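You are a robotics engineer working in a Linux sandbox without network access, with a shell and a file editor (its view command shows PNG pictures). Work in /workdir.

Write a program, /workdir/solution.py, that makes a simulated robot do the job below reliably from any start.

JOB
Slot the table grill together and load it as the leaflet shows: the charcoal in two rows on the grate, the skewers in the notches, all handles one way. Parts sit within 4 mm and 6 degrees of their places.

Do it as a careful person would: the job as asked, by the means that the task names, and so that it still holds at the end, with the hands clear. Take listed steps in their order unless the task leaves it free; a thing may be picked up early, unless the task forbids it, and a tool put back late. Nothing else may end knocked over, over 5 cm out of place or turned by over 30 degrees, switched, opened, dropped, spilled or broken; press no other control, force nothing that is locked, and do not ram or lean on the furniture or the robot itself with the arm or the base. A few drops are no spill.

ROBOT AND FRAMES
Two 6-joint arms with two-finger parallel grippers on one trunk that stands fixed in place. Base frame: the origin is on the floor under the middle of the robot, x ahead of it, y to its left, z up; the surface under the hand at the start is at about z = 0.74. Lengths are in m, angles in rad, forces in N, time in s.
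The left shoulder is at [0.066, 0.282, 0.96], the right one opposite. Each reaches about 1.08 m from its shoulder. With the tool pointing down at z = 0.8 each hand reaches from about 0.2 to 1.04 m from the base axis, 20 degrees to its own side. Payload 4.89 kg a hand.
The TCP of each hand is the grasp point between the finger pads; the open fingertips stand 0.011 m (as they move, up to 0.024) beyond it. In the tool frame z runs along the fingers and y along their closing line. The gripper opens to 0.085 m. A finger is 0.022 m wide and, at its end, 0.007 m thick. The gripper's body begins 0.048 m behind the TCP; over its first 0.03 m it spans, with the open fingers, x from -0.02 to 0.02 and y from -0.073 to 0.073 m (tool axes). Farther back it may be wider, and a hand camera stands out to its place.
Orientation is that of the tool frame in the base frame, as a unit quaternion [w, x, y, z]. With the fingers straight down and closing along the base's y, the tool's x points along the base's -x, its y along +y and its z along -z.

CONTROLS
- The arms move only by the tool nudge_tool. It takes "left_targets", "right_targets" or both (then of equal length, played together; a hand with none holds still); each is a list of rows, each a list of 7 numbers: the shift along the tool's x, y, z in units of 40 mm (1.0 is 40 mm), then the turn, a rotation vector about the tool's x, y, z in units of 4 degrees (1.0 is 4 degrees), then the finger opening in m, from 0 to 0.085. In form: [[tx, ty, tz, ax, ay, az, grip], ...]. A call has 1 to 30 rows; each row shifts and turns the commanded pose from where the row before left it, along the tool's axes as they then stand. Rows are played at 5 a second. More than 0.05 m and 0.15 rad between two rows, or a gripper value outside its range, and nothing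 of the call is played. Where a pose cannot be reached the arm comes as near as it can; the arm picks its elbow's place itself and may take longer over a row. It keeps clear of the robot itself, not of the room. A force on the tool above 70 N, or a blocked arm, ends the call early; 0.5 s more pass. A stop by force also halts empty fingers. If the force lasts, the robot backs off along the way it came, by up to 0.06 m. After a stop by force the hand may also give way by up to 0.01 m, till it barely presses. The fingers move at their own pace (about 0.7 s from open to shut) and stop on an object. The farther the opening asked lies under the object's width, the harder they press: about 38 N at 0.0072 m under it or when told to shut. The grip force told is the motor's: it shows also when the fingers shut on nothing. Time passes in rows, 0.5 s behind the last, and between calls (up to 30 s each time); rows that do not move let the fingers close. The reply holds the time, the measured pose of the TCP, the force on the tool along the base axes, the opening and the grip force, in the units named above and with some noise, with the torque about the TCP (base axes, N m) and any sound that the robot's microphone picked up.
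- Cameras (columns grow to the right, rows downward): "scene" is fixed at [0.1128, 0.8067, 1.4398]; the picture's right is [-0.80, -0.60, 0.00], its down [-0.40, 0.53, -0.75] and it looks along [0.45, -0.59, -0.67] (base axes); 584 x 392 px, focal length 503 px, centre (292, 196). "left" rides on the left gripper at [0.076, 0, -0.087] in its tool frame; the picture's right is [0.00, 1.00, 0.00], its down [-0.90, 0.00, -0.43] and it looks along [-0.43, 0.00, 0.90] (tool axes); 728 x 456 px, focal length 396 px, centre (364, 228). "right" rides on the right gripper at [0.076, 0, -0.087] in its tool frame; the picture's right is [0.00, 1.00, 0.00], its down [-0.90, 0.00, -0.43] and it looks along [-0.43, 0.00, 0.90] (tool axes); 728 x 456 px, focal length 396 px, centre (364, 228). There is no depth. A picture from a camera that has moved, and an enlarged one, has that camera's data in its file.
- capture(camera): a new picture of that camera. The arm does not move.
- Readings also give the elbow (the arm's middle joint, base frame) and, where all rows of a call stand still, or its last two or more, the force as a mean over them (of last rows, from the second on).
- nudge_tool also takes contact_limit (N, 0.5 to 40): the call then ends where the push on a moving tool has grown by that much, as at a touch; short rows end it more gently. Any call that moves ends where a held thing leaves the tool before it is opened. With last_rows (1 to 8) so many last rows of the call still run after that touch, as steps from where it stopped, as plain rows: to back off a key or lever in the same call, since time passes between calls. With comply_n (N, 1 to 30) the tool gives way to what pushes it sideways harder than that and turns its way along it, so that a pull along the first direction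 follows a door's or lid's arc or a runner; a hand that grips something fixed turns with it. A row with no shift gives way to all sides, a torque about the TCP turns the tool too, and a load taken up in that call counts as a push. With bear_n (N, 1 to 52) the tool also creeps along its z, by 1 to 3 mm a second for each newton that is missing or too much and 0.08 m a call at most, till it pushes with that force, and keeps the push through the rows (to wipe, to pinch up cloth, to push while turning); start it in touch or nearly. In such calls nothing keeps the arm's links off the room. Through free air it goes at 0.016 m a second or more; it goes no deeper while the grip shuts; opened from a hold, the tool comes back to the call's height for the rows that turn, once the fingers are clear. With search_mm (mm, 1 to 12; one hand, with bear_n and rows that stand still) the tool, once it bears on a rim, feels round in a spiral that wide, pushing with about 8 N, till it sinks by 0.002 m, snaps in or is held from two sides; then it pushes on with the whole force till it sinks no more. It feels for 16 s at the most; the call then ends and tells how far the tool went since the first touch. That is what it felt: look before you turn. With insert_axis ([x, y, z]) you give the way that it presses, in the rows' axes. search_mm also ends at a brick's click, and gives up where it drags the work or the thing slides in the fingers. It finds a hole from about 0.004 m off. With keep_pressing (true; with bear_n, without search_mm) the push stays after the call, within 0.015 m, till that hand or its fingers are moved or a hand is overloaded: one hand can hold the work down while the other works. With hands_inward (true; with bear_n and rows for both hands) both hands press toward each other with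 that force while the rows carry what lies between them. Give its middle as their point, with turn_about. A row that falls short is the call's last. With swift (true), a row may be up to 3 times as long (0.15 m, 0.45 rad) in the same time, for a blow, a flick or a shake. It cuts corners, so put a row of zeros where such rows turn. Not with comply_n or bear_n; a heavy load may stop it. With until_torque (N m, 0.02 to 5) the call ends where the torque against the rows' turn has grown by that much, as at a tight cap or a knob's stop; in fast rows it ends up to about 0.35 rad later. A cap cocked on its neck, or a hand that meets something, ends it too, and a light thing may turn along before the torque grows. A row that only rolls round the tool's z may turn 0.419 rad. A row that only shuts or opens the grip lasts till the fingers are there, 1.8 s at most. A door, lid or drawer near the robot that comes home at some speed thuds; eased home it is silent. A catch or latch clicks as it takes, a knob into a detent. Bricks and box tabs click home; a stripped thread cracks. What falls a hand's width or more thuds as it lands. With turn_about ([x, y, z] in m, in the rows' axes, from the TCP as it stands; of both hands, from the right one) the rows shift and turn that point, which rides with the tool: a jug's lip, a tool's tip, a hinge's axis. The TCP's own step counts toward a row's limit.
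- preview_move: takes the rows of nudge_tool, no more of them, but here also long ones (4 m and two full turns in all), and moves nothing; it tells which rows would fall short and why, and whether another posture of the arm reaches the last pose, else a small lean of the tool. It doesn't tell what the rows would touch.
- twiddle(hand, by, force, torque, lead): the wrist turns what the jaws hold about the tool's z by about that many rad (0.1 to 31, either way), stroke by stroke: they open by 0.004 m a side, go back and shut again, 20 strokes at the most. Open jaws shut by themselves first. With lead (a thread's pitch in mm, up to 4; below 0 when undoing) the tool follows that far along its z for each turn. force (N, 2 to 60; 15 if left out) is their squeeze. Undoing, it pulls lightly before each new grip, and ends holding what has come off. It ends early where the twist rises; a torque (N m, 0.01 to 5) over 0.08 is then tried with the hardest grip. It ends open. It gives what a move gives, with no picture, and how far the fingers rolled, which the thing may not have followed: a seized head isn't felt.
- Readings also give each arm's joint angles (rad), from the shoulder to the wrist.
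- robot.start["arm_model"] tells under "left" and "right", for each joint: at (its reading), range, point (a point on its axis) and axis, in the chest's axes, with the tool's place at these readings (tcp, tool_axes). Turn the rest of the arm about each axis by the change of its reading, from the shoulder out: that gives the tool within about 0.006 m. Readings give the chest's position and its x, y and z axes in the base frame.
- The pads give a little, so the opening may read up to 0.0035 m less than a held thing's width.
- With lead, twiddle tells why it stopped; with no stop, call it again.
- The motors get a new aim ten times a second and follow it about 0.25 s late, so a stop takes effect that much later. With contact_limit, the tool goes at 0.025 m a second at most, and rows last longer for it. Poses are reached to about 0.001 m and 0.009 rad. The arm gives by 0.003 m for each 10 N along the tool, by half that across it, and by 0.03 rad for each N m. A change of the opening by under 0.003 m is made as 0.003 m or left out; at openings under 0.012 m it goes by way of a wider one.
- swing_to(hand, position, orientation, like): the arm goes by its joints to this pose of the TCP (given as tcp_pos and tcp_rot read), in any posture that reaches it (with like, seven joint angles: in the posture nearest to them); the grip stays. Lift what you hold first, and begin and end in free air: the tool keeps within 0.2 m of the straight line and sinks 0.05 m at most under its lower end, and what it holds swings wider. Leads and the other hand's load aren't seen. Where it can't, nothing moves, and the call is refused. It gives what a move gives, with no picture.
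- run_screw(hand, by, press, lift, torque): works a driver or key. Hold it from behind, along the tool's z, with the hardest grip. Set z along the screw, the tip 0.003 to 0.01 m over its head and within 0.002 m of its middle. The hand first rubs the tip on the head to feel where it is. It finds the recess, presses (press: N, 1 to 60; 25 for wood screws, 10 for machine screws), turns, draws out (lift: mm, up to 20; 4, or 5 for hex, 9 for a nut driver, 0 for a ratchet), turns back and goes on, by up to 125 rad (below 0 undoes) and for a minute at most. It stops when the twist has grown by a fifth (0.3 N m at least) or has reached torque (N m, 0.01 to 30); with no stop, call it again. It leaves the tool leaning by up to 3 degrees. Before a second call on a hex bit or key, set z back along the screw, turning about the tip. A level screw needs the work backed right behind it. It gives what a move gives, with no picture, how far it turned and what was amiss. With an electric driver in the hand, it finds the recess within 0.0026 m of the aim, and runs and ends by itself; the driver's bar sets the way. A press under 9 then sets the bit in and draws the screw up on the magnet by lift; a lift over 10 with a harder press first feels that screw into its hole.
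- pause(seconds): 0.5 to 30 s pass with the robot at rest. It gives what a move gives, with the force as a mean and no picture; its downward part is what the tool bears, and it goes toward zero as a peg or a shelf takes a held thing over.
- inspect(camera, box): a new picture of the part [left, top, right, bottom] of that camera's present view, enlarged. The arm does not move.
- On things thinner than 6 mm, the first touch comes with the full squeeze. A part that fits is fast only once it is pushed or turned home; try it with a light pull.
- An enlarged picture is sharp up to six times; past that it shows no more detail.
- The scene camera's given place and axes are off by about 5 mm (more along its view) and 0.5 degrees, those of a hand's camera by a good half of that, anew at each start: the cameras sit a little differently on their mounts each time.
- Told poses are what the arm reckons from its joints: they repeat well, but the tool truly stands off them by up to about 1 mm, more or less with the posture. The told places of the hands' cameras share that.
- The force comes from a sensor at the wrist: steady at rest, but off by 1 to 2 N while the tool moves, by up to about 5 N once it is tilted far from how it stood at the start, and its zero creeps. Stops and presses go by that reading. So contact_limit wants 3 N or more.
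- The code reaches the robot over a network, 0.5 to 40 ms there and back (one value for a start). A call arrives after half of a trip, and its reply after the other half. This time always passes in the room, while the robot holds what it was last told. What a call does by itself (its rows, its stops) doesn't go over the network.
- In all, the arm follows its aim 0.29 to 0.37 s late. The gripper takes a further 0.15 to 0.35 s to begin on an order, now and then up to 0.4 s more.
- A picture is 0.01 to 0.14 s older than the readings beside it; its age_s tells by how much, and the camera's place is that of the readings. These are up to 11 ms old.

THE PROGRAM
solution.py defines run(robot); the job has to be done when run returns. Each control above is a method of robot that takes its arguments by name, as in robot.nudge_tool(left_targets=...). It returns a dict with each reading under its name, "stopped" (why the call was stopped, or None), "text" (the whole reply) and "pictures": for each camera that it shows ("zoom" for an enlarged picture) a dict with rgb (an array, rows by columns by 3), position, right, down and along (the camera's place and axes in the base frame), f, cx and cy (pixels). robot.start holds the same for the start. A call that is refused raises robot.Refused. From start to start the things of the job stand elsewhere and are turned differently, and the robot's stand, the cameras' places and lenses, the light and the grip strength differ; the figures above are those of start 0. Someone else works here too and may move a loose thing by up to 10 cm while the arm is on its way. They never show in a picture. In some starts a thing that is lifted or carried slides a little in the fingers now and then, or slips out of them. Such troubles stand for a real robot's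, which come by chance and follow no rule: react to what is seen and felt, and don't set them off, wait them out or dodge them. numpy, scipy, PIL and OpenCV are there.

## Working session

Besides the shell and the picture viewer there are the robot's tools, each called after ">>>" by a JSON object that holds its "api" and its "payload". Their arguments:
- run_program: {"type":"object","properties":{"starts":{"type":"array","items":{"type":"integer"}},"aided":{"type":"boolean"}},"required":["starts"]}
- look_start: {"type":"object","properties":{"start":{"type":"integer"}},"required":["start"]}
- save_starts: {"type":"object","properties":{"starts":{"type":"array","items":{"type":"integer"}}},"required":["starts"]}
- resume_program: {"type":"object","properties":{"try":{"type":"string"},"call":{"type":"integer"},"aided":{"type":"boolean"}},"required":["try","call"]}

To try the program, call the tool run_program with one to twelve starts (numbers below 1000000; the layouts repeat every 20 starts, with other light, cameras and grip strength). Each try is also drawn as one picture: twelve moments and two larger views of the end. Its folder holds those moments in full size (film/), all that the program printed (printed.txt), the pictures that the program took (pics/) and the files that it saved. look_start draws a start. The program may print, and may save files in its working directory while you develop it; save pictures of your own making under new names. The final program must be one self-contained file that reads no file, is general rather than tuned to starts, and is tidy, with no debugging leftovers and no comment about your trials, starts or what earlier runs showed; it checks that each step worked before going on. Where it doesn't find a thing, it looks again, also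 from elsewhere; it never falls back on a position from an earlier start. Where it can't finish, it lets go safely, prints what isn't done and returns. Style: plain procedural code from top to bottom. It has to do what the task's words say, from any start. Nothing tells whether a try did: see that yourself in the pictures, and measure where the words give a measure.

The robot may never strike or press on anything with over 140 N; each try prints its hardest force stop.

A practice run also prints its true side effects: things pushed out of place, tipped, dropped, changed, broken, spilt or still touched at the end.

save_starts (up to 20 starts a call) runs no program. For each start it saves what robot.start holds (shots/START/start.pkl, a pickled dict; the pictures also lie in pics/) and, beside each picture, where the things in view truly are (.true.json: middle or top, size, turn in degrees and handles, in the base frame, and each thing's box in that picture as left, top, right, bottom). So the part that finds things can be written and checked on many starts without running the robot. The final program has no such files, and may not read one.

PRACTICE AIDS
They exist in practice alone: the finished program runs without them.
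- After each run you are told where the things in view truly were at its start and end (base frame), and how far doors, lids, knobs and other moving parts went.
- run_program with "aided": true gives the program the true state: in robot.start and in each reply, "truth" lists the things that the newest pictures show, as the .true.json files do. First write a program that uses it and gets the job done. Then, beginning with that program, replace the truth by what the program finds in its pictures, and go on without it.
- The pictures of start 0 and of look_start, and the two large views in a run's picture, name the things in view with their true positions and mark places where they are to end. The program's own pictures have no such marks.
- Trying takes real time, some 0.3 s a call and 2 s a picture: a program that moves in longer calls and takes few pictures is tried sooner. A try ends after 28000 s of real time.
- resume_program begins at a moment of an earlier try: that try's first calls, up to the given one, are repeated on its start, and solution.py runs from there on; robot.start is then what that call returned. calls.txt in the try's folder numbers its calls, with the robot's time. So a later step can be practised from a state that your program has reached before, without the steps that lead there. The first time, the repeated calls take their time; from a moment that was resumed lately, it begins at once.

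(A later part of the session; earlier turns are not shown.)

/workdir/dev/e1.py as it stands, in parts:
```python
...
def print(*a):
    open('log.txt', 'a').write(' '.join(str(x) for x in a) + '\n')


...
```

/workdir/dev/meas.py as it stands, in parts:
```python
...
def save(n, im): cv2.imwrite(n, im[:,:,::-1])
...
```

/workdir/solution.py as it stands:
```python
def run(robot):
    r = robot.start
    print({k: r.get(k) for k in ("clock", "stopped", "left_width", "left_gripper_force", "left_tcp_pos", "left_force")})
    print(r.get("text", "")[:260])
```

>>> {"api": "resume_program", "payload": {"try": "023_start403", "call": 333}}

```text
start 403: the program ran to its end; ended at 614 s after 0 calls; force stops 0; side effects: grill side is still touched; picture: runs/026_start403/film.png
truly, at the start (base frame, m): grill base middle [0.611, -0.016, 0.753], turned -85.0 degrees; green end plate middle [0.645, 0.289, 0.794], turned -88.0 degrees; notched side plate middle [0.713, 0.292, 0.789], turned -88.0 degrees; green end plate middle [0.611, 0.288, 0.794], turned -88.0 degrees; notched side plate middle [0.679, 0.291, 0.789], turned -88.0 degrees; ash pan middle [0.544, 0.286, 0.758], turned -88.0 degrees; fire grate middle [0.428, 0.327, 0.771], turned 94.0 degrees; charcoal cube middle [0.439, 0.117, 0.752], turned 2.0 degrees; charcoal cube middle [0.427, 0.006, 0.756], turned -89.0 degrees; charcoal cube middle [0.426, -0.05, 0.756], turned -93.0 degrees; charcoal cube middle [0.425, -0.106, 0.756], turned -86.0 degrees; charcoal cube middle [0.478, 0.062, 0.756], turned -90.0 degrees; charcoal cube middle [0.477, 0.006, 0.756], turned -94.0 degrees; charcoal cube middle [0.476, -0.05, 0.756], turned -87.0 degrees; charcoal cube middle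 [0.389, -0.179, 0.752], turned 88.0 degrees; beef skewer middle [0.565, -0.215, 0.76], turned -90.0 degrees
truly, at the end (base frame, m): grill base middle [0.611, -0.016, 0.753], turned -85.0 degrees; green end plate middle [0.62, -0.128, 0.792], turned 5.0 degrees; notched side plate middle [0.712, 0.29, 0.83], turned -88.0 degrees; green end plate middle [0.601, 0.095, 0.792], turned 5.0 degrees; notched side plate middle [0.661, -0.013, 0.807], turned -85.0 degrees; ash pan middle [0.611, -0.017, 0.76], turned -86.0 degrees; fire grate middle [0.61, -0.017, 0.777], turned 95.0 degrees; charcoal cube middle [0.592, 0.003, 0.788], turned 5.0 degrees; charcoal cube middle [0.627, 0.008, 0.788], turned -85.0 degrees; charcoal cube middle [0.635, -0.079, 0.788], turned -175.0 degrees; charcoal cube middle [0.63, -0.036, 0.788], turned -86.0 degrees; charcoal cube middle [0.595, -0.04, 0.788], turned -85.0 degrees; charcoal cube middle [0.599, -0.081, 0.788], turned -85.0 degrees; charcoal cube middle [0.624, 0.051, 0.788], turned -175.0 degrees; charcoal cube middle [0.589, 0.046, 0.788], turned 96.0 degrees; beef skewer middle [0.565, -0.215, 0.76], turned -90.0 degrees
{'clock': 614.2, 'stopped': None, 'left_width': 0.0028, 'left_gripper_force': 18.4, 'left_tcp_pos': [0.712, 0.289, 0.8659], 'left_force': [0.7, -0.9, -4.7]}
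clock: 614.2
left_tcp_pos: [0.712, 0.289, 0.8659]
left_tcp_rot: [0.002, 0.696, 0.718, 0.0]
left_force: [0.7, -0.9, -4.7]
left_torque: [0.14, 0.1, 0.0]
left_width: 0.0028
left_gripper_force: 18.4
left_joint angles: [-0.005, 0.55, 0.0, 1.6, 2.155, 1.567, -1.546]
```

>>> {"api": "resume_program", "payload": {"try": "023_start406", "call": 225}}

```text
start 406: the program ran to its end; ended at 404 s after 0 calls; force stops 0; side effects: none; picture: runs/027_start406/film.png
truly, at the start (base frame, m): grill base middle [0.609, -0.02, 0.753], turned -90.0 degrees; green end plate middle [0.648, 0.285, 0.794], turned -90.0 degrees; notched side plate middle [0.716, 0.285, 0.789], turned -90.0 degrees; green end plate middle [0.614, 0.285, 0.794], turned -90.0 degrees; notched side plate middle [0.682, 0.285, 0.789], turned -90.0 degrees; ash pan middle [0.547, 0.285, 0.758], turned -90.0 degrees; fire grate middle [0.444, 0.285, 0.771], turned -90.0 degrees; charcoal cube middle [0.453, 0.089, 0.756], turned -79.0 degrees; charcoal cube middle [0.424, 0.02, 0.756], turned -92.0 degrees; charcoal cube middle [0.42, -0.036, 0.756], turned -96.0 degrees; charcoal cube middle [0.368, -0.225, 0.752], turned -111.0 degrees; charcoal cube middle [0.746, 0.028, 0.752], turned -2.0 degrees; charcoal cube middle [0.474, 0.016, 0.756], turned -97.0 degrees; charcoal cube middle [0.47, -0.04, 0.756], turned -90.0 degrees; charcoal cube middle [0.384, -0.153, 0.752], turned -84.0 degrees; beef skewer middle [0.565, -0.215, 0.76], turned -90.0 degrees
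truly, at the end (base frame, m): grill base middle [0.609, -0.02, 0.753], turned -90.0 degrees; green end plate middle [0.608, -0.132, 0.793], turned 0.0 degrees; notched side plate middle [0.716, 0.285, 0.789], turned -90.0 degrees; green end plate middle [0.608, 0.092, 0.793], turned 0.0 degrees; notched side plate middle [0.682, 0.285, 0.789], turned -90.0 degrees; ash pan middle [0.609, -0.019, 0.76], turned 90.0 degrees; fire grate middle [0.608, -0.02, 0.777], turned -90.0 degrees; charcoal cube middle [0.453, 0.089, 0.756], turned -79.0 degrees; charcoal cube middle [0.424, 0.02, 0.756], turned -92.0 degrees; charcoal cube middle [0.627, 0.045, 0.788], turned -180.0 degrees; charcoal cube middle [0.368, -0.225, 0.752], turned -111.0 degrees; charcoal cube middle [0.626, -0.041, 0.788], turned 0.0 degrees; charcoal cube middle [0.419, -0.066, 0.756], turned -99.0 degrees; charcoal cube middle [0.627, -0.084, 0.788], turned 180.0 degrees; charcoal cube middle [0.384, -0.153, 0.752], turned -84.0 degrees; beef skewer middle [0.565, -0.215, 0.76], turned -90.0 degrees
{'clock': 403.8, 'stopped': None, 'left_width': 0.0, 'left_gripper_force': 15.8, 'left_tcp_pos': [0.4746, 0.0171, 0.7803], 'left_force': [-0.7, -0.6, 0.9]}
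clock: 403.8
left_tcp_pos: [0.4746, 0.0171, 0.7803]
left_tcp_rot: [-0.001, 0.064, 0.998, 0.0]
left_force: [-0.7, -0.6, 0.9]
left_mean force: [-0.63, -0.55, 0.74]
left_torque: [0.08, -0.11, -0.01]
left_width: 0.0
left_gripper_force: 15.8
left_joint angles: [0.5
```

>>> {"api": "resume_program", "payload": {"try": "023_start411", "call": 117}}

```text
start 411: the program ran to its end; ended at 219 s after 0 calls; force stops 0; side effects: grill board is still touched; picture: runs/028_start411/film.png
truly, at the start (base frame, m): grill base middle [0.762, -0.033, 0.753], turned -89.0 degrees; green end plate middle [0.798, 0.285, 0.794], turned -90.0 degrees; notched side plate middle [0.866, 0.285, 0.789], turned -90.0 degrees; green end plate middle [0.764, 0.285, 0.794], turned -90.0 degrees; notched side plate middle [0.832, 0.285, 0.789], turned -90.0 degrees; ash pan middle [0.697, 0.285, 0.758], turned -90.0 degrees; fire grate middle [0.594, 0.285, 0.771], turned -90.0 degrees; charcoal cube middle [0.573, 0.118, 0.752], turned -177.0 degrees; charcoal cube middle [0.576, -0.002, 0.756], turned -85.0 degrees; charcoal cube middle [0.58, -0.058, 0.756], turned -89.0 degrees; charcoal cube middle [0.54, -0.187, 0.752], turned 140.0 degrees; charcoal cube middle [0.526, 0.129, 0.752], turned 177.0 degrees; charcoal cube middle [0.626, 0.001, 0.756], turned -90.0 degrees; charcoal cube middle [0.63, -0.055, 0.756], turned -83.0 degrees; charcoal cube middle [0.605, -0.099, 0.756], turned -15.0 degrees; beef skewer middle [0.715, -0.215, 0.76], turned -90.0 degrees
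truly, at the end (base frame, m): grill base middle [0.762, -0.033, 0.753], turned -89.0 degrees; notched side plate middle [0.866, 0.285, 0.789], turned -90.0 degrees; green end plate middle [0.762, -0.147, 0.793], turned -179.0 degrees; notched side plate middle [0.832, 0.285, 0.789], turned -90.0 degrees; ash pan middle [0.698, 0.255, 0.758], turned -90.0 degrees; fire grate middle [0.594, 0.285, 0.771], turned -90.0 degrees; charcoal cube middle [0.573, 0.118, 0.752], turned -177.0 degrees; charcoal cube middle [0.54, -0.187, 0.752], turned 140.0 degrees; charcoal cube middle [0.526, 0.129, 0.752], turned 177.0 degrees; charcoal cube middle [0.605, -0.099, 0.756], turned -15.0 degrees; beef skewer middle [0.715, -0.215, 0.76], turned -90.0 degrees; beef skewer middle [0.715, -0.259, 0.76], turned -90.0 degrees; beef skewer middle [0.715, -0.303, 0.76], turned -90.0 degrees; beef skewer middle [0.715, -0.347, 0.76], turned -90.0 degrees; beef skewer middle [0.715, -0.391, 0.76], turned -90.0 degrees; beef skewer middle [0.651, -0.51, 0.752], turned -77.0 degrees
{'clock': 218.7, 'stopped': "stopped in row 8 (left hand): the force on the tool changed by as much as was asked; the commanded pose now lies on the row's line, as far along as the tool got", 'left_width': 0.0196, 'left_gripper_force': 0.1, 'left_tcp_pos': [0.7403, 0.2553, 0.7922], 'left_force': [-0.1, -1.4, 1.0]}
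clock: 218.7
left_tcp_pos: [0.7403, 0.2553, 0.7922]
left_tcp_rot: [-0.001, -0.706, 0.708, 0.009]
left_force: [-0.1, -1.4, 1.0]
left_torque: [0.19, 0.05, 0.01]
left_width: 0.0196
left_gripper_force: 0.1
left_joint angles: [0.049, 0.726, 0.0, 1.508, 2.22, 1.58,
```

```bash
cd /workdir && cp final_solution.py solution.py && md5sum solution.py runs/023_start400/solution.py
```

```text
158b348b2e7eaa8245a99d984fdd809d  solution.py
158b348b2e7eaa8245a99d984fdd809d  runs/023_start400/solution.py
```

```bash
cd /workdir && md5sum solution.py final_solution.py && sed -n 1,150p src/50_moving.py; sed -n 328,338p runs/023_start403/calls.txt; ls runs/026_start403; tail -8 runs/026_start403/calls.txt
```

```text
158b348b2e7eaa8245a99d984fdd809d  solution.py
158b348b2e7eaa8245a99d984fdd809d  final_solution.py


# ---------------------------------------------------------------- moving the arms
# The job is a dict: robot; reading (the last reply); opening and mount (camera correction) of each hand; hand (the
# one at work); base and rack (their poses); leads (loose parts seen); last seen (a pose for each kind); placed (kind
# and place of each step that is done); blocked (grips that met something); held (the part in the hand).

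SIDES = {"left": 1, "right": -1}
PARKED = {hand: tool_down(0.40, 0.52 * side, 1.06) for hand, side in SIDES.items()}
CRUISE = 0.96
WIDE = 0.085
REACH = 0.80


def tool_of(job, hand=None):
    hand = hand or job["hand"]
    tool = pose(job["reading"][hand + "_tcp_pos"])
    tool[:3, :3] = Rotation.from_quat(np.roll(job["reading"][hand + "_tcp_rot"], -1)).as_matrix()
    return tool


def arm_plane(hand, tool):
    """Heading of the plane that the arm bends in, and how far the arm is stretched."""
    x, y, z = carry(tool, (0, 0, -0.242)) - (0.06, 0.42 * SIDES[hand], 0.96)
    radius = math.sqrt(max(x * x + y * y - 0.134 ** 2, 0.01))
    return math.atan2(y, x) + SIDES[hand] * math.atan2(0.134, radius), math.hypot(radius - 0.1, z)


def reachable(hand, tool):
    heading, stretch = arm_plane(hand, tool)
    return stretch < REACH and abs(wrap(yaw_of(tool) - heading)) < 2.9 and SIDES[hand] * tool[1, 3] > -0.25


def leaned_in(hand, tool, point=None):
    """The tool pose, leaned toward the shoulder about a point (or the TCP) till the arm reaches it."""
    point = tool[:3, 3] if point is None else np.asarray(point)
    heading = arm_plane(hand, tool)[0]
    for lean in np.arange(0, 36, 3) * DEG:
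        leaned = pose(point, (lean * math.sin(heading), -lean * math.cos(heading), 0)) @ pose(-point) @ tool
        if arm_plane(hand, leaned)[1] < REACH:
            break
    return leaned


def rows_between(hand, start, goal, step):
    """Rows along a straight line; the wrist turns the way round that keeps it within its range."""
    first, last = (arm_plane(hand, tool)[0] for tool in (start, goal))
    spin = last + wrap(yaw_of(goal) - last) - first - wrap(yaw_of(start) - first)
    tilt = turn_of(inverse(upright(0, 0, 0, spin) @ start) @ goal)
    spin, tilt = spin * (abs(spin) > 0.2 * DEG), tilt * (np.linalg.norm(tilt) > 0.25 * DEG)
    shift = (goal - start)[:3, 3]
    count = math.ceil(max(np.linalg.norm(shift) / step, (abs(spin) + np.linalg.norm(tilt)) / min(0.12, 8 * step), 1))
    rows, here = [], start
    for share in np.arange(1, count + 1) / count:
        there = upright(0, 0, 0, spin * share) @ start @ pose(turn=tilt * share)
        there[:3, 3] = start[:3, 3] + np.round(shift * share, 4)
        row = inverse(here) @ there
        rows.append([*(row[:3, 3] / 0.04).tolist(), *(turn_of(row) / (4 * DEG)).tolist()])
        here = there
    return rows, here


def move(job, goals, opening=None, step=0.035, rest=1, **options):
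    """Take the working hand through the poses; tells whether nothing stopped it."""
    hand, rows, here = job["hand"], [], tool_of(job)
    if opening is not None:
        job["opening"][hand] = opening
    for goal in goals:
        more, here = rows_between(hand, here, goal, step)
        rows += more
    rows = [row + [job["opening"][hand]] for row in rows + [[0.0] * 6] * rest]
    for first in range(0, len(rows), 30):
        job["reading"] = job["robot"].nudge_tool(**{hand + "_targets": rows[first:first + 30]}, **options)
        if job["reading"]["stopped"]:
            return False
    return True


def set_opening(job, opening):
    move(job, [], opening, rest=3)


def travel(job, goal, opening=None):
    """Go to a pose, high over everything if it is not near; tells whether the hand got there."""
    for _ in range(3):
        here, way = tool_of(job), []
        if np.linalg.norm((goal - here)[:2, 3]) > 0.02 or gap_between(here, goal)[1] > 20 * DEG:
            way = [leaned_in(job["hand"], shifted(end, (0, 0, CRUISE - end[2, 3])))
                   for end in (here, goal) if end[2, 3] < CRUISE - 0.005]
        free = move(job, way + [goal], opening, rest=2)
        distance, angle = gap_between(tool_of(job), goal)
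        if distance < 0.004 and angle < 2 * DEG:
            return True
        if not free:
            return False
    return False


def park(job):
    if not (travel(job, PARKED[job["hand"]], WIDE) or travel(job, PARKED[job["hand"]])):
        raise RuntimeError(f"the {job['hand']} arm does not get out of the way")


def take_hand(job, hand):
    """Make this the working hand; the other is parked first."""
    if hand != job["hand"]:
        park(job)
        job["hand"] = hand
328 606.2 s nudge_tool
329 606.3 s capture
330 608.3 s nudge_tool
331 611.0 s nudge_tool
332 612.9 s nudge_tool
333 614.1 s nudge_tool
334 615.8 s nudge_tool
335 617.1 s nudge_tool
336 621.3 s nudge_tool
337 621.3 s capture
338 625.9 s nudge_tool
calls.txt
film
film.png
printed.txt
solution.py
326 601.6 s nudge_tool
327 601.7 s capture
328 606.2 s nudge_tool
329 606.3 s capture
330 608.3 s nudge_tool
331 611.0 s nudge_tool
332 612.9 s nudge_tool
333 614.2 s nudge_tool
```

```bash
cd /workdir && python - <<'E'
from PIL import Image, ImageDraw
import glob
fs=['runs/023_start403/pics/%s_left.png'%n for n in (358,360,370,372,380,383)]
S=Image.new('RGB',(640*3,400*2))
for i,f in enumerate(fs):
    im=Image.open(f).convert('RGB').resize((640,400)); ImageDraw.Draw(im).text((5,5),f.split('/')[-1],fill='yellow'); S.paste(im,((i//2)*640,(i%2)*400))
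S.save('tmp/p403.png')
for f in fs: print(open(f[:-3]+'json').read()[:60])
E
ls runs/023_start403/film; ls runs/026_start403/pics | tail -3
```

```text
{"position": [0.6217, 0.2872, 1.0856], "right": [0.0022, 1.0
{"position": [0.7097, 0.3671, 0.9681], "right": [0.9993, 0.0
{"position": [0.6227, 0.292, 1.0859], "right": [0.0043, 1.0,
{"position": [0.7084, 0.3633, 0.9683], "right": [0.9992, 0.0
{"position": [0.6222, 0.2885, 1.0862], "right": [-0.0025, 1.
{"position": [0.7095, 0.3636, 0.9685], "right": [0.9996, 0.0
00_0s.png
01_26s.png
02_70s.png
03_115s.png
04_167s.png
05_210s.png
06_292s.png
07_367s.png
08_505s.png
09_626s.png
10_819s.png
11_896s.pngls: cannot access 'runs/026_start403/pics': No such file or directory
```

View /workdir/tmp/p403.png

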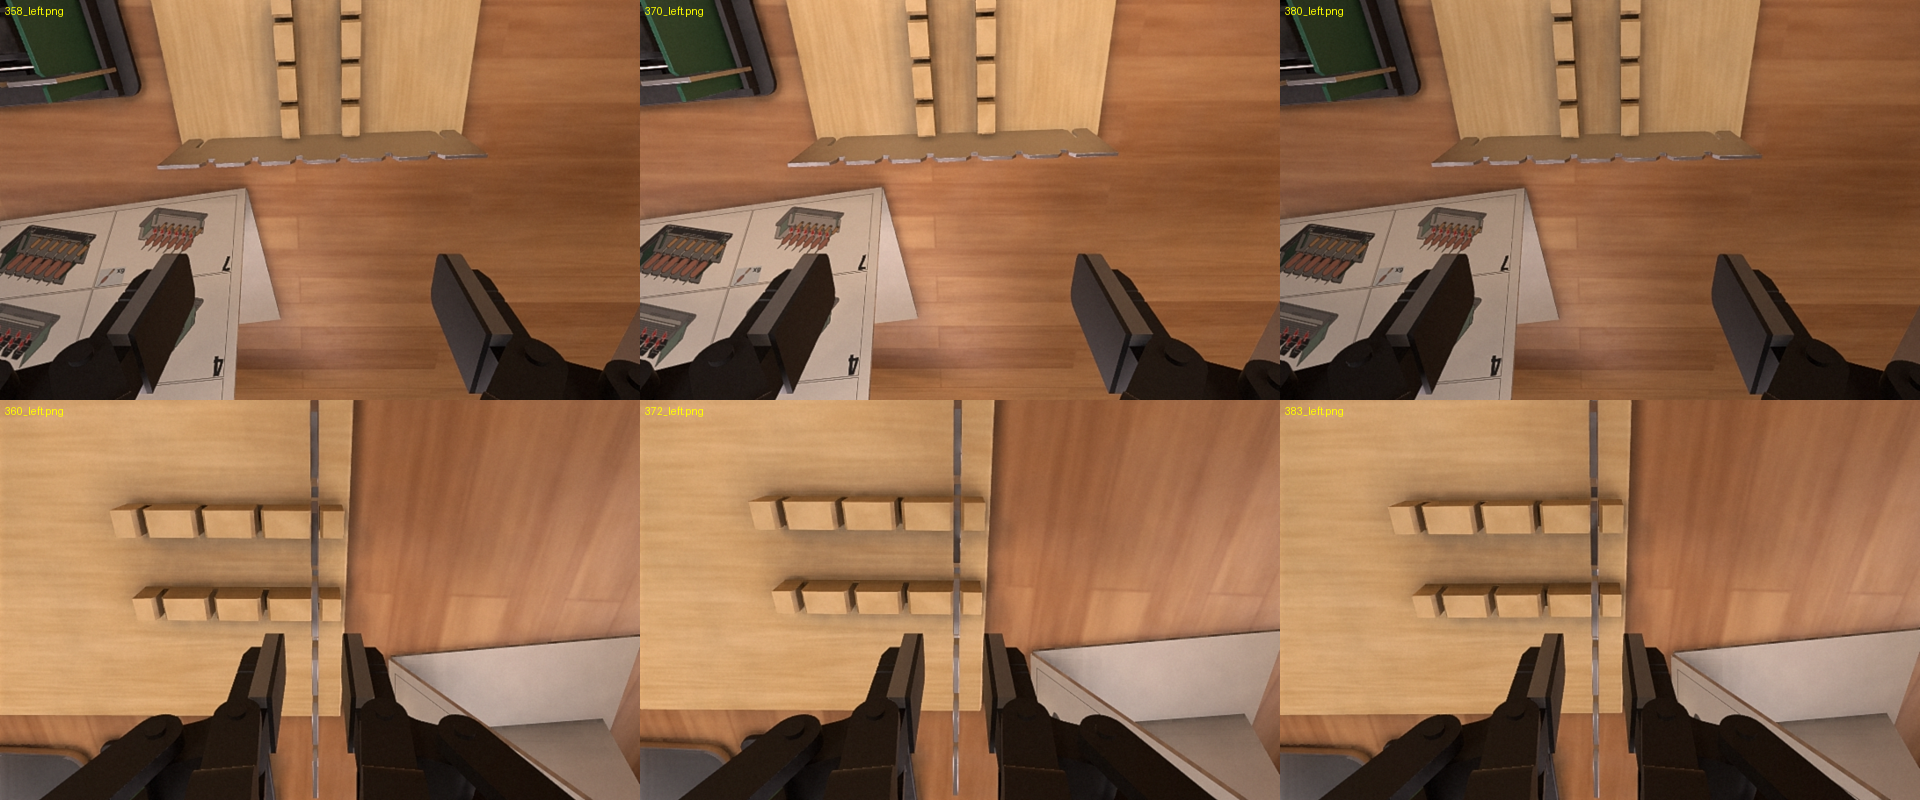

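>>> {"api": "run_program", "payload": {"starts": [412,413,414,415,416,417,418,419,420,421,422,423], "aided": false}}

```text
start 412: the program ran to its end; ended at 839 s after 462 calls; force stops 0; side effects: none; picture: runs/029_start412/film.png
truly, at the start (base frame, m): grill base middle [0.608, -0.031, 0.753], turned -91.0 degrees; green end plate middle [0.644, 0.277, 0.794], turned -93.0 degrees; notched side plate middle [0.711, 0.274, 0.789], turned -93.0 degrees; green end plate middle [0.61, 0.279, 0.794], turned -93.0 degrees; notched side plate middle [0.678, 0.276, 0.789], turned -93.0 degrees; ash pan middle [0.543, 0.283, 0.758], turned -93.0 degrees; fire grate middle [0.44, 0.288, 0.771], turned -93.0 degrees; charcoal cube middle [0.723, 0.066, 0.752], turned -134.0 degrees; charcoal cube middle [0.432, 0.019, 0.756], turned -86.0 degrees; charcoal cube middle [0.433, -0.037, 0.756], turned -90.0 degrees; charcoal cube middle [0.488, -0.089, 0.756], turned 115.0 degrees; charcoal cube middle [0.418, -0.147, 0.752], turned -98.0 degrees; charcoal cube middle [0.482, 0.02, 0.756], turned -91.0 degrees; charcoal cube middle [0.483, -0.036, 0.756], turned -84.0 degrees; charcoal cube middle [0.718, -0.065, 0.752], turned 154.0 degrees; beef skewer middle [0.566, -0.215, 0.76], turned -90.0 degrees
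truly, at the end (base frame, m): grill base middle [0.608, -0.031, 0.753], turned -91.0 degrees; green end plate middle [0.609, 0.08, 0.792], turned 179.0 degrees; notched side plate middle [0.658, -0.032, 0.807], turned -91.0 degrees; green end plate middle [0.606, -0.144, 0.792], turned 179.0 degrees; notched side plate middle [0.557, -0.031, 0.807], turned -91.0 degrees; ash pan middle [0.608, -0.032, 0.76], turned 90.0 degrees; fire grate middle [0.608, -0.031, 0.777], turned -90.0 degrees; charcoal cube middle [0.589, -0.01, 0.788], turned -90.0 degrees; charcoal cube middle [0.589, -0.095, 0.788], turned -91.0 degrees; charcoal cube middle [0.627, 0.033, 0.788], turned 1.0 degrees; charcoal cube middle [0.59, -0.053, 0.788], turned 89.0 degrees; charcoal cube middle [0.625, -0.054, 0.788], turned -91.0 degrees; charcoal cube middle [0.626, -0.01, 0.788], turned -90.0 degrees; charcoal cube middle [0.625, -0.097, 0.788], turned -1.0 degrees; charcoal cube middle [0.59, 0.033, 0.788], turned 179.0 degrees; beef skewer middle [0.584, 0.058, 0.835], turned -90.0 degrees
The grill is put together and loaded.

start 413: the program ran to its end; ended at 830 s after 464 calls; force stops 0; side effects: none; picture: runs/029_start413/film.png
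truly, at the start (base frame, m): grill base middle [0.672, -0.017, 0.753], turned -96.0 degrees; green end plate middle [0.691, 0.291, 0.794], turned -95.0 degrees; notched side plate middle [0.759, 0.286, 0.789], turned -95.0 degrees; green end plate middle [0.657, 0.294, 0.794], turned -95.0 degrees; notched side plate middle [0.725, 0.289, 0.789], turned -95.0 degrees; ash pan middle [0.59, 0.299, 0.758], turned -95.0 degrees; fire grate middle [0.491, 0.381, 0.767], turned 91.0 degrees; charcoal cube middle [0.474, 0.064, 0.756], turned -95.0 degrees; charcoal cube middle [0.474, 0.008, 0.756], turned -88.0 degrees; charcoal cube middle [0.474, -0.048, 0.756], turned -92.0 degrees; charcoal cube middle [0.422, -0.08, 0.752], turned 54.0 degrees; charcoal cube middle [0.424, 0.056, 0.752], turned -128.0 degrees; charcoal cube middle [0.524, 0.008, 0.756], turned -93.0 degrees; charcoal cube middle [0.524, -0.048, 0.756], turned -86.0 degrees; charcoal cube middle [0.525, -0.088, 0.756], turned -86.0 degrees; beef skewer middle [0.636, -0.219, 0.76], turned -94.0 degrees
truly, at the end (base frame, m): grill base middle [0.672, -0.017, 0.753], turned -96.0 degrees; green end plate middle [0.686, 0.094, 0.792], turned 173.0 degrees; notched side plate middle [0.622, -0.012, 0.807], turned -97.0 degrees; green end plate middle [0.659, -0.129, 0.792], turned 173.0 degrees; notched side plate middle [0.722, -0.023, 0.807], turned -97.0 degrees; ash pan middle [0.671, -0.017, 0.76], turned 83.0 degrees; fire grate middle [0.673, -0.017, 0.777], turned -97.0 degrees; charcoal cube middle [0.688, -0.041, 0.788], turned -97.0 degrees; charcoal cube middle [0.683, -0.083, 0.788], turned -7.0 degrees; charcoal cube middle [0.697, 0.045, 0.788], turned -7.0 degrees; charcoal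 cube middle [0.662, 0.049, 0.788], turned 83.0 degrees; charcoal cube middle [0.649, -0.079, 0.788], turned -97.0 degrees; charcoal cube middle [0.692, 0.002, 0.788], turned -97.0 degrees; charcoal cube middle [0.652, -0.036, 0.788], turned -7.0 degrees; charcoal cube middle [0.657, 0.007, 0.788], turned -97.0 degrees; beef skewer middle [0.659, 0.075, 0.835], turned -97.0 degrees
The grill is put together and loaded.

start 414: the program ran to its end; ended at 865 s after 479 calls; force stops 0; side effects: none; picture: runs/029_start414/film.png
truly, at the start (base frame, m): grill base middle [0.602, -0.027, 0.753], turned -87.0 degrees; green end plate middle [0.648, 0.285, 0.794], turned -90.0 degrees; notched side plate middle [0.716, 0.285, 0.789], turned -90.0 degrees; green end plate middle [0.614, 0.285, 0.794], turned -90.0 degrees; notched side plate middle [0.682, 0.285, 0.789], turned -90.0 degrees; ash pan middle [0.547, 0.285, 0.758], turned -90.0 degrees; fire grate middle [0.444, 0.285, 0.771], turned -90.0 degrees; charcoal cube middle [0.424, 0.064, 0.756], turned -95.0 degrees; charcoal cube middle [0.424, 0.008, 0.756], turned -88.0 degrees; charcoal cube middle [0.424, -0.048, 0.756], turned -92.0 degrees; charcoal cube middle [0.447, -0.096, 0.756], turned 35.0 degrees; charcoal cube middle [0.377, 0.088, 0.752], turned -179.0 degrees; charcoal cube middle [0.474, 0.008, 0.756], turned -93.0 degrees; charcoal cube middle [0.474, -0.048, 0.756], turned -86.0 degrees; charcoal cube middle [0.421, 0.114, 0.752], turned -176.0 degrees; beef skewer middle [0.565, -0.215, 0.76], turned -90.0 degrees
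truly, at the end (base frame, m): grill base middle [0.602, -0.027, 0.753], turned -87.0 degrees; green end plate middle [0.596, 0.085, 0.792], turned -177.0 degrees; notched side plate middle [0.653, -0.024, 0.807], turned 93.0 degrees; green end plate middle [0.608, -0.139, 0.792], turned -177.0 degrees; notched side plate middle [0.553, -0.03, 0.807], turned 93.0 degrees; ash pan middle [0.602, -0.026, 0.76], turned 93.0 degrees; fire grate middle [0.602, -0.025, 0.777], turned 93.0 degrees; charcoal cube middle [0.617, 0.039, 0.788], turned -177.0 degrees; charcoal cube middle [0.621, -0.047, 0.788], turned -87.0 degrees; charcoal cube middle [0.588, -0.092, 0.788], turned -87.0 degrees; charcoal cube middle [0.585, -0.049, 0.788], turned 2.0 degrees; charcoal cube middle [0.624, -0.088, 0.788], turned 93.0 degrees; charcoal cube middle [0.619, -0.003, 0.788], turned -87.0 degrees; charcoal cube middle [0.579, 0.036, 0.788], turned -87.0 degrees; charcoal cube middle [0.583, -0.006, 0.788], turned -177.0 degrees; beef skewer middle [0.574, 0.062, 0.835], turned -87.0 degrees
The grill is put together and loaded.

start 415: the program ran to its end; ended at 1017 s after 540 calls; force stops 0; side effects: none; picture: runs/029_start415/film.png
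truly, at the start (base frame, m): grill base middle [0.619, 0.022, 0.753], turned -93.0 degrees; green end plate middle [0.648, 0.335, 0.794], turned -90.0 degrees; notched side plate middle [0.716, 0.335, 0.789], turned -90.0 degrees; green end plate middle [0.614, 0.335, 0.794], turned -90.0 degrees; notched side plate middle [0.682, 0.335, 0.789], turned -90.0 degrees; ash pan middle [0.547, 0.335, 0.758], turned -90.0 degrees; fire grate middle [0.418, 0.248, 0.767], turned 81.0 degrees; charcoal cube middle [0.369, -0.064, 0.752], turned 90.0 degrees; charcoal cube middle [0.424, 0.058, 0.756], turned -88.0 degrees; charcoal cube middle [0.424, 0.002, 0.756], turned -92.0 degrees; charcoal cube middle [0.424, -0.054, 0.756], turned -85.0 degrees; charcoal cube middle [0.448, 0.111, 0.756], turned 94.0 degrees; charcoal cube middle [0.474, 0.058, 0.756], turned -93.0 degrees; charcoal cube middle [0.474, 0.002, 0.756], turned -86.0 degrees; charcoal cube middle [0.47, -0.043, 0.756], turned 83.0 degrees; beef skewer middle [0.565, -0.165, 0.76], turned -90.0 degrees
truly, at the end (base frame, m): grill base middle [0.619, 0.022, 0.753], turned -93.0 degrees; green end plate middle [0.614, -0.091, 0.792], turned 177.0 degrees; notched side plate middle [0.57, 0.024, 0.807], turned 87.0 degrees; green end plate middle [0.625, 0.133, 0.792], turned 177.0 degrees; notched side plate middle [0.669, 0.019, 0.807], turned -93.0 degrees; ash pan middle [0.619, 0.021, 0.76], turned 87.0 degrees; fire grate middle [0.62, 0.021, 0.777], turned 87.0 degrees; charcoal cube middle [0.635, -0.002, 0.788], turned 86.0 degrees; charcoal cube middle [0.634, -0.044, 0.788], turned -3.0 degrees; charcoal cube middle [0.598, -0.042, 0.788], turned -94.0 degrees; charcoal cube middle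 [0.639, 0.041, 0.788], turned -93.0 degrees; charcoal cube middle [0.641, 0.084, 0.788], turned 177.0 degrees; charcoal cube middle [0.604, 0.087, 0.788], turned -92.0 degrees; charcoal cube middle [0.602, 0.044, 0.788], turned -93.0 degrees; charcoal cube middle [0.6, 0.001, 0.788], turned -3.0 degrees; beef skewer middle [0.601, 0.112, 0.835], turned -93.0 degrees
Stopped: the skewer does not get into its place. Not in place: 1 x skewer

start 416: the program ran to its end; ended at 893 s after 494 calls; force stops 0; side effects: none; picture: runs/029_start416/film.png
truly, at the start (base frame, m): grill base middle [0.606, -0.029, 0.753], turned -91.0 degrees; green end plate middle [0.648, 0.285, 0.794], turned -90.0 degrees; notched side plate middle [0.716, 0.285, 0.789], turned -90.0 degrees; green end plate middle [0.614, 0.285, 0.794], turned -90.0 degrees; notched side plate middle [0.682, 0.285, 0.789], turned -90.0 degrees; ash pan middle [0.547, 0.285, 0.758], turned -90.0 degrees; fire grate middle [0.444, 0.285, 0.771], turned -90.0 degrees; charcoal cube middle [0.424, 0.064, 0.756], turned -95.0 degrees; charcoal cube middle [0.424, 0.008, 0.756], turned -88.0 degrees; charcoal cube middle [0.424, -0.048, 0.756], turned -92.0 degrees; charcoal cube middle [0.377, -0.061, 0.752], turned -17.0 degrees; charcoal cube middle [0.783, 0.203, 0.752], turned -12.0 degrees; charcoal cube middle [0.474, 0.008, 0.756], turned -93.0 degrees; charcoal cube middle [0.474, -0.048, 0.756], turned -86.0 degrees; charcoal cube middle [0.73, -0.015, 0.752], turned -119.0 degrees; beef skewer middle [0.545, -0.217, 0.76], turned -90.0 degrees
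truly, at the end (base frame, m): grill base middle [0.606, -0.029, 0.753], turned -91.0 degrees; green end plate middle [0.604, -0.141, 0.792], turned 179.0 degrees; notched side plate middle [0.657, -0.029, 0.807], turned -91.0 degrees; green end plate middle [0.608, 0.083, 0.792], turned 179.0 degrees; notched side plate middle [0.557, -0.028, 0.807], turned -91.0 degrees; ash pan middle [0.606, -0.029, 0.76], turned -91.0 degrees; fire grate middle [0.606, -0.028, 0.777], turned -91.0 degrees; charcoal cube middle [0.588, -0.092, 0.788], turned -92.0 degrees; charcoal cube middle [0.626, 0.037, 0.788], turned 1.0 degrees; charcoal cube middle [0.624, -0.051, 0.788], turned -91.0 degrees; charcoal cube middle [0.589, -0.049, 0.788], turned -1.0 degrees; charcoal cube middle [0.59, 0.037, 0.788], turned 0.0 degrees; charcoal cube middle [0.623, -0.093, 0.788], turned -1.0 degrees; charcoal cube middle [0.624, -0.006, 0.788], turned -91.0 degrees; charcoal cube middle [0.589, -0.006, 0.788], turned -91.0 degrees; beef skewer middle [0.583, 0.062, 0.835], turned -91.0 degrees
The grill is put together and loaded.

start 417: the program ran to its end; ended at 906 s after 505 calls; force stops 0; side effects: none; picture: runs/029_start417/film.png
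truly, at the start (base frame, m): grill base middle [0.719, 0.039, 0.753], turned -88.0 degrees; green end plate middle [0.748, 0.335, 0.794], turned -90.0 degrees; notched side plate middle [0.816, 0.335, 0.789], turned -90.0 degrees; green end plate middle [0.714, 0.335, 0.794], turned -90.0 degrees; notched side plate middle [0.782, 0.335, 0.789], turned -90.0 degrees; ash pan middle [0.647, 0.335, 0.758], turned -90.0 degrees; fire grate middle [0.544, 0.335, 0.771], turned -90.0 degrees; charcoal cube middle [0.47, 0.03, 0.752], turned -176.0 degrees; charcoal cube middle [0.524, 0.058, 0.756], turned -88.0 degrees; charcoal cube middle [0.524, 0.002, 0.756], turned -92.0 degrees; charcoal cube middle [0.524, -0.054, 0.756], turned -85.0 degrees; charcoal cube middle [0.475, -0.024, 0.752], turned 30.0 degrees; charcoal cube middle [0.574, 0.058, 0.756], turned -93.0 degrees; charcoal cube middle [0.574, 0.002, 0.756], turned -86.0 degrees; charcoal cube middle [0.479, -0.231, 0.752], turned -15.0 degrees; beef skewer middle [0.683, -0.153, 0.76], turned -91.0 degrees
truly, at the end (base frame, m): grill base middle [0.719, 0.039, 0.753], turned -88.0 degrees; green end plate middle [0.725, -0.073, 0.792], turned 2.0 degrees; notched side plate middle [0.77, 0.041, 0.807], turned -87.0 degrees; green end plate middle [0.715, 0.151, 0.792], turned 3.0 degrees; notched side plate middle [0.67, 0.037, 0.807], turned 92.0 degrees; ash pan middle [0.719, 0.038, 0.76], turned -88.0 degrees; fire grate middle [0.719, 0.038, 0.777], turned -87.0 degrees; charcoal cube middle [0.734, 0.103, 0.788], turned 92.0 degrees; charcoal cube middle [0.74, -0.025, 0.788], turned -179.0 degrees; charcoal cube middle [0.738, 0.018, 0.788], turned -88.0 degrees; charcoal cube middle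 [0.704, -0.026, 0.788], turned -87.0 degrees; charcoal cube middle [0.699, 0.102, 0.788], turned 2.0 degrees; charcoal cube middle [0.702, 0.015, 0.788], turned -88.0 degrees; charcoal cube middle [0.736, 0.061, 0.788], turned -87.0 degrees; charcoal cube middle [0.701, 0.059, 0.788], turned 2.0 degrees; beef skewer middle [0.697, -0.017, 0.835], turned -87.0 degrees
The grill is put together and loaded.

start 418: the program ran to its end; ended at 843 s after 475 calls; force stops 0; side effects: none; picture: runs/029_start418/film.png
truly, at the start (base frame, m): grill base middle [0.649, 0.039, 0.753], turned -90.0 degrees; green end plate middle [0.698, 0.335, 0.794], turned -90.0 degrees; notched side plate middle [0.766, 0.335, 0.789], turned -90.0 degrees; green end plate middle [0.664, 0.335, 0.794], turned -90.0 degrees; notched side plate middle [0.732, 0.335, 0.789], turned -90.0 degrees; ash pan middle [0.597, 0.335, 0.758], turned -90.0 degrees; fire grate middle [0.458, 0.398, 0.767], turned 81.0 degrees; charcoal cube middle [0.482, -0.05, 0.756], turned -149.0 degrees; charcoal cube middle [0.474, 0.058, 0.756], turned -88.0 degrees; charcoal cube middle [0.474, 0.002, 0.756], turned -92.0 degrees; charcoal cube middle [0.431, -0.162, 0.752], turned 54.0 degrees; charcoal cube middle [0.524, 0.114, 0.756], turned -89.0 degrees; charcoal cube middle [0.524, 0.058, 0.756], turned -93.0 degrees; charcoal cube middle [0.524, 0.002, 0.756], turned -86.0 degrees; charcoal cube middle [0.442, -0.222, 0.752], turned -14.0 degrees; beef skewer middle [0.638, -0.165, 0.76], turned -93.0 degrees
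truly, at the end (base frame, m): grill base middle [0.649, 0.039, 0.753], turned -90.0 degrees; green end plate middle [0.651, 0.15, 0.792], turned -1.0 degrees; notched side plate middle [0.6, 0.039, 0.807], turned -90.0 degrees; green end plate middle [0.649, -0.074, 0.792], turned -1.0 degrees; notched side plate middle [0.7, 0.037, 0.807], turned -91.0 degrees; ash pan middle [0.649, 0.039, 0.76], turned -91.0 degrees; fire grate middle [0.649, 0.038, 0.777], turned 90.0 degrees; charcoal cube middle [0.63, 0.017, 0.788], turned 179.0 degrees; charcoal cube middle [0.666, -0.027, 0.788], turned -1.0 degrees; charcoal cube middle [0.667, 0.016, 0.788], turned -91.0 degrees; charcoal cube middle [0.631, 0.06, 0.788], turned 90.0 degrees; charcoal cube middle [0.632, 0.103, 0.788], turned -90.0 degrees; charcoal cube middle [0.63, -0.025, 0.788], turned -91.0 degrees; charcoal cube middle [0.667, 0.059, 0.788], turned -91.0 degrees; charcoal cube middle [0.668, 0.102, 0.788], turned 90.0 degrees; beef skewer middle [0.623, -0.016, 0.835], turned -91.0 degrees
The grill is put together and loaded.

start 419: the program ran to its end; ended at 919 s after 514 calls; force stops 0; side effects: none; picture: runs/029_start419/film.png
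truly, at the start (base frame, m): grill base middle [0.751, 0.087, 0.753], turned -92.0 degrees; green end plate middle [0.798, 0.385, 0.794], turned -90.0 degrees; notched side plate middle [0.866, 0.385, 0.789], turned -90.0 degrees; green end plate middle [0.764, 0.385, 0.794], turned -90.0 degrees; notched side plate middle [0.832, 0.385, 0.789], turned -90.0 degrees; ash pan middle [0.697, 0.385, 0.758], turned -90.0 degrees; fire grate middle [0.596, 0.408, 0.771], turned -93.0 degrees; charcoal cube middle [0.525, 0.213, 0.752], turned 47.0 degrees; charcoal cube middle [0.574, 0.108, 0.756], turned -88.0 degrees; charcoal cube middle [0.574, 0.052, 0.756], turned -92.0 degrees; charcoal cube middle [0.635, -0.005, 0.756], turned 113.0 degrees; charcoal cube middle [0.569, -0.018, 0.756], turned 7.0 degrees; charcoal cube middle [0.624, 0.108, 0.756], turned -93.0 degrees; charcoal cube middle [0.624, 0.052, 0.756], turned -86.0 degrees; charcoal cube middle [0.874, 0.145, 0.752], turned 168.0 degrees; beef skewer middle [0.72, -0.101, 0.76], turned -89.0 degrees
truly, at the end (base frame, m): grill base middle [0.751, 0.087, 0.753], turned -92.0 degrees; green end plate middle [0.755, 0.199, 0.792], turned -2.0 degrees; notched side plate middle [0.7, 0.09, 0.807], turned 88.0 degrees; green end plate middle [0.747, -0.025, 0.792], turned -2.0 degrees; notched side plate middle [0.8, 0.085, 0.807], turned 88.0 degrees; ash pan middle [0.751, 0.088, 0.76], turned 88.0 degrees; fire grate middle [0.751, 0.087, 0.777], turned -92.0 degrees; charcoal cube middle [0.735, 0.11, 0.788], turned 88.0 degrees; charcoal cube middle [0.766, 0.022, 0.788], turned -2.0 degrees; charcoal cube middle [0.767, 0.065, 0.788], turned -92.0 degrees; charcoal cube middle [0.733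, 0.066, 0.788], turned 88.0 degrees; charcoal cube middle [0.731, 0.025, 0.788], turned -2.0 degrees; charcoal cube middle [0.772, 0.151, 0.788], turned -1.0 degrees; charcoal cube middle [0.769, 0.108, 0.788], turned -92.0 degrees; charcoal cube middle [0.735, 0.152, 0.788], turned 178.0 degrees; beef skewer middle [0.729, 0.142, 0.835], turned -92.0 degrees
The grill is put together and loaded.

start 420: the program ran to its end; ended at 854 s after 463 calls; force stops 0; side effects: none; picture: runs/029_start420/film.png
truly, at the start (base frame, m): grill base middle [0.601, 0.127, 0.753], turned -87.0 degrees; green end plate middle [0.64, 0.44, 0.794], turned -91.0 degrees; notched side plate middle [0.708, 0.439, 0.789], turned -91.0 degrees; green end plate middle [0.606, 0.441, 0.794], turned -91.0 degrees; notched side plate middle [0.674, 0.439, 0.789], turned -91.0 degrees; ash pan middle [0.539, 0.442, 0.758], turned -91.0 degrees; fire grate middle [0.436, 0.444, 0.771], turned -91.0 degrees; charcoal cube middle [0.451, 0.267, 0.752], turned -69.0 degrees; charcoal cube middle [0.424, 0.158, 0.756], turned -88.0 degrees; charcoal cube middle [0.424, 0.102, 0.756], turned -92.0 degrees; charcoal cube middle [0.382, -0.124, 0.752], turned 117.0 degrees; charcoal cube middle [0.373, 0.215, 0.752], turned -129.0 degrees; charcoal cube middle [0.474, 0.158, 0.756], turned -93.0 degrees; charcoal cube middle [0.474, 0.102, 0.756], turned -86.0 degrees; charcoal cube middle [0.371, 0.047, 0.752], turned 161.0 degrees; beef skewer middle [0.588, -0.063, 0.76], turned -93.0 degrees
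truly, at the end (base frame, m): grill base middle [0.601, 0.127, 0.753], turned -87.0 degrees; green end plate middle [0.595, 0.239, 0.792], turned -177.0 degrees; notched side plate middle [0.65, 0.129, 0.807], turned 93.0 degrees; green end plate middle [0.605, 0.015, 0.792], turned -177.0 degrees; notched side plate middle [0.55, 0.124, 0.807], turned 93.0 degrees; ash pan middle [0.6, 0.127, 0.76], turned 93.0 degrees; fire grate middle [0.6, 0.126, 0.777], turned 93.0 degrees; charcoal cube middle [0.581, 0.147, 0.788], turned -87.0 degrees; charcoal cube middle [0.62, 0.105, 0.788], turned -87.0 degrees; charcoal cube middle [0.615, 0.192, 0.788], turned -177.0 degrees; charcoal cube middle [0.58, 0.19, 0.788], turned 93.0 degrees; charcoal cube middle [0.586, 0.062, 0.788], turned -87.0 degrees; charcoal cube middle [0.618, 0.149, 0.788], turned -87.0 degrees; charcoal cube middle [0.622, 0.063, 0.788], turned -177.0 degrees; charcoal cube middle [0.584, 0.104, 0.788], turned -177.0 degrees; beef skewer middle [0.576, 0.143, 0.835], turned -87.0 degrees
The grill is put together and loaded.

start 421: the program ran to its end; ended at 834 s after 477 calls; force stops 0; side effects: none; picture: runs/029_start421/film.png
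truly, at the start (base frame, m): grill base middle [0.609, -0.013, 0.753], turned -92.0 degrees; green end plate middle [0.648, 0.285, 0.794], turned -90.0 degrees; notched side plate middle [0.716, 0.285, 0.789], turned -90.0 degrees; green end plate middle [0.614, 0.285, 0.794], turned -90.0 degrees; notched side plate middle [0.682, 0.285, 0.789], turned -90.0 degrees; ash pan middle [0.547, 0.285, 0.758], turned -90.0 degrees; fire grate middle [0.444, 0.285, 0.771], turned -90.0 degrees; charcoal cube middle [0.373, -0.024, 0.752], turned -37.0 degrees; charcoal cube middle [0.424, 0.008, 0.756], turned -88.0 degrees; charcoal cube middle [0.424, -0.048, 0.756], turned -92.0 degrees; charcoal cube middle [0.389, -0.232, 0.752], turned 149.0 degrees; charcoal cube middle [0.422, 0.08, 0.756], turned -163.0 degrees; charcoal cube middle [0.474, 0.008, 0.756], turned -93.0 degrees; charcoal cube middle [0.474, -0.048, 0.756], turned -86.0 degrees; charcoal cube middle [0.474, -0.104, 0.756], turned -90.0 degrees; beef skewer middle [0.566, -0.215, 0.76], turned -90.0 degrees
truly, at the end (base frame, m): grill base middle [0.609, -0.013, 0.753], turned -92.0 degrees; green end plate middle [0.605, -0.125, 0.792], turned -2.0 degrees; notched side plate middle [0.558, -0.011, 0.807], turned 88.0 degrees; green end plate middle [0.612, 0.099, 0.792], turned -2.0 degrees; notched side plate middle [0.658, -0.015, 0.807], turned 88.0 degrees; ash pan middle [0.608, -0.013, 0.76], turned -92.0 degrees; fire grate middle [0.609, -0.012, 0.777], turned 88.0 degrees; charcoal cube middle [0.594, 0.052, 0.788], turned -2.0 degrees; charcoal cube middle [0.627, 0.009, 0.788], turned -92.0 degrees; charcoal cube middle [0.629, 0.051, 0.788], turned -2.0 degrees; charcoal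 cube middle [0.592, 0.008, 0.788], turned 179.0 degrees; charcoal cube middle [0.59, -0.034, 0.788], turned 177.0 degrees; charcoal cube middle [0.589, -0.076, 0.788], turned -92.0 degrees; charcoal cube middle [0.624, -0.078, 0.788], turned -2.0 degrees; charcoal cube middle [0.626, -0.035, 0.788], turned -92.0 degrees; beef skewer middle [0.587, 0.078, 0.835], turned -92.0 degrees
The grill is put together and loaded.

start 422: the program ran to its end; ended at 835 s after 465 calls; force stops 0; side effects: none; picture: runs/029_start422/film.png
truly, at the start (base frame, m): grill base middle [0.659, 0.13, 0.753], turned -90.0 degrees; green end plate middle [0.698, 0.435, 0.794], turned -90.0 degrees; notched side plate middle [0.766, 0.435, 0.789], turned -90.0 degrees; green end plate middle [0.664, 0.435, 0.794], turned -90.0 degrees; notched side plate middle [0.732, 0.435, 0.789], turned -90.0 degrees; ash pan middle [0.597, 0.435, 0.758], turned -90.0 degrees; fire grate middle [0.494, 0.435, 0.771], turned -90.0 degrees; charcoal cube middle [0.559, 0.265, 0.752], turned 94.0 degrees; charcoal cube middle [0.474, 0.158, 0.756], turned -88.0 degrees; charcoal cube middle [0.474, 0.102, 0.756], turned -92.0 degrees; charcoal cube middle [0.427, -0.016, 0.752], turned 94.0 degrees; charcoal cube middle [0.771, 0.091, 0.752], turned -21.0 degrees; charcoal cube middle [0.524, 0.158, 0.756], turned -93.0 degrees; charcoal cube middle [0.524, 0.102, 0.756], turned -86.0 degrees; charcoal cube middle [0.425, 0.242, 0.752], turned 1.0 degrees; beef skewer middle [0.619, -0.07, 0.76], turned -89.0 degrees
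truly, at the end (base frame, m): grill base middle [0.659, 0.13, 0.753], turned -90.0 degrees; green end plate middle [0.659, 0.018, 0.792], turned 0.0 degrees; notched side plate middle [0.609, 0.13, 0.807], turned 90.0 degrees; green end plate middle [0.659, 0.242, 0.792], turned 0.0 degrees; notched side plate middle [0.709, 0.13, 0.807], turned 90.0 degrees; ash pan middle [0.658, 0.13, 0.76], turned 90.0 degrees; fire grate middle [0.66, 0.13, 0.777], turned 90.0 degrees; charcoal cube middle [0.641, 0.152, 0.788], turned 90.0 degrees; charcoal cube middle [0.676, 0.109, 0.788], turned -90.0 degrees; charcoal cube middle [0.677, 0.065, 0.788], turned 0.0 degrees; charcoal cube middle [0.641, 0.066, 0.788], turned 91.0 degrees; charcoal cube middle [0.641, 0.194, 0.788], turned -1.0 degrees; charcoal cube middle [0.676, 0.152, 0.788], turned -90.0 degrees; charcoal cube middle [0.677, 0.195, 0.788], turned 1.0 degrees; charcoal cube middle [0.641, 0.108, 0.788], turned 0.0 degrees; beef skewer middle [0.634, 0.076, 0.835], turned -90.0 degrees
The grill is put together and loaded.

start 423: the program ran to its end; ended at 825 s after 463 calls; force stops 0; side effects: none; picture: runs/029_start423/film.png
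truly, at the start (base frame, m): grill base middle [0.611, -0.016, 0.753], turned -85.0 degrees; green end plate middle [0.645, 0.289, 0.794], turned -88.0 degrees; notched side plate middle [0.713, 0.292, 0.789], turned -88.0 degrees; green end plate middle [0.611, 0.288, 0.794], turned -88.0 degrees; notched side plate middle [0.679, 0.291, 0.789], turned -88.0 degrees; ash pan middle [0.544, 0.286, 0.758], turned -88.0 degrees; fire grate middle [0.428, 0.327, 0.771], turned 94.0 degrees; charcoal cube middle [0.439, 0.117, 0.752], turned 2.0 degrees; charcoal cube middle [0.427, 0.006, 0.756], turned -89.0 degrees; charcoal cube middle [0.426, -0.05, 0.756], turned -93.0 degrees; charcoal cube middle [0.425, -0.106, 0.756], turned -86.0 degrees; charcoal cube middle [0.478, 0.062, 0.756], turned -90.0 degrees; charcoal cube middle [0.477, 0.006, 0.756], turned -94.0 degrees; charcoal cube middle [0.476, -0.05, 0.756], turned -87.0 degrees; charcoal cube middle [0.389, -0.179, 0.752], turned 88.0 degrees; beef skewer middle [0.565, -0.215, 0.76], turned -90.0 degrees
truly, at the end (base frame, m): grill base middle [0.611, -0.016, 0.753], turned -85.0 degrees; green end plate middle [0.62, -0.128, 0.792], turned 5.0 degrees; notched side plate middle [0.561, -0.021, 0.807], turned -85.0 degrees; green end plate middle [0.601, 0.095, 0.792], turned 5.0 degrees; notched side plate middle [0.66, -0.013, 0.807], turned -85.0 degrees; ash pan middle [0.61, -0.016, 0.76], turned -85.0 degrees; fire grate middle [0.611, -0.017, 0.777], turned 95.0 degrees; charcoal cube middle [0.627, 0.006, 0.788], turned 4.0 degrees; charcoal cube middle [0.598, -0.082, 0.788], turned -85.0 degrees; charcoal cube middle [0.595, -0.039, 0.788], turned -85.0 degrees; charcoal cube middle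 [0.63, -0.036, 0.788], turned -86.0 degrees; charcoal cube middle [0.634, -0.079, 0.788], turned -175.0 degrees; charcoal cube middle [0.589, 0.045, 0.788], turned -85.0 degrees; charcoal cube middle [0.592, 0.003, 0.788], turned -85.0 degrees; charcoal cube middle [0.624, 0.049, 0.788], turned 5.0 degrees; beef skewer middle [0.579, 0.071, 0.835], turned -85.0 degrees
The grill is put together and loaded.
```

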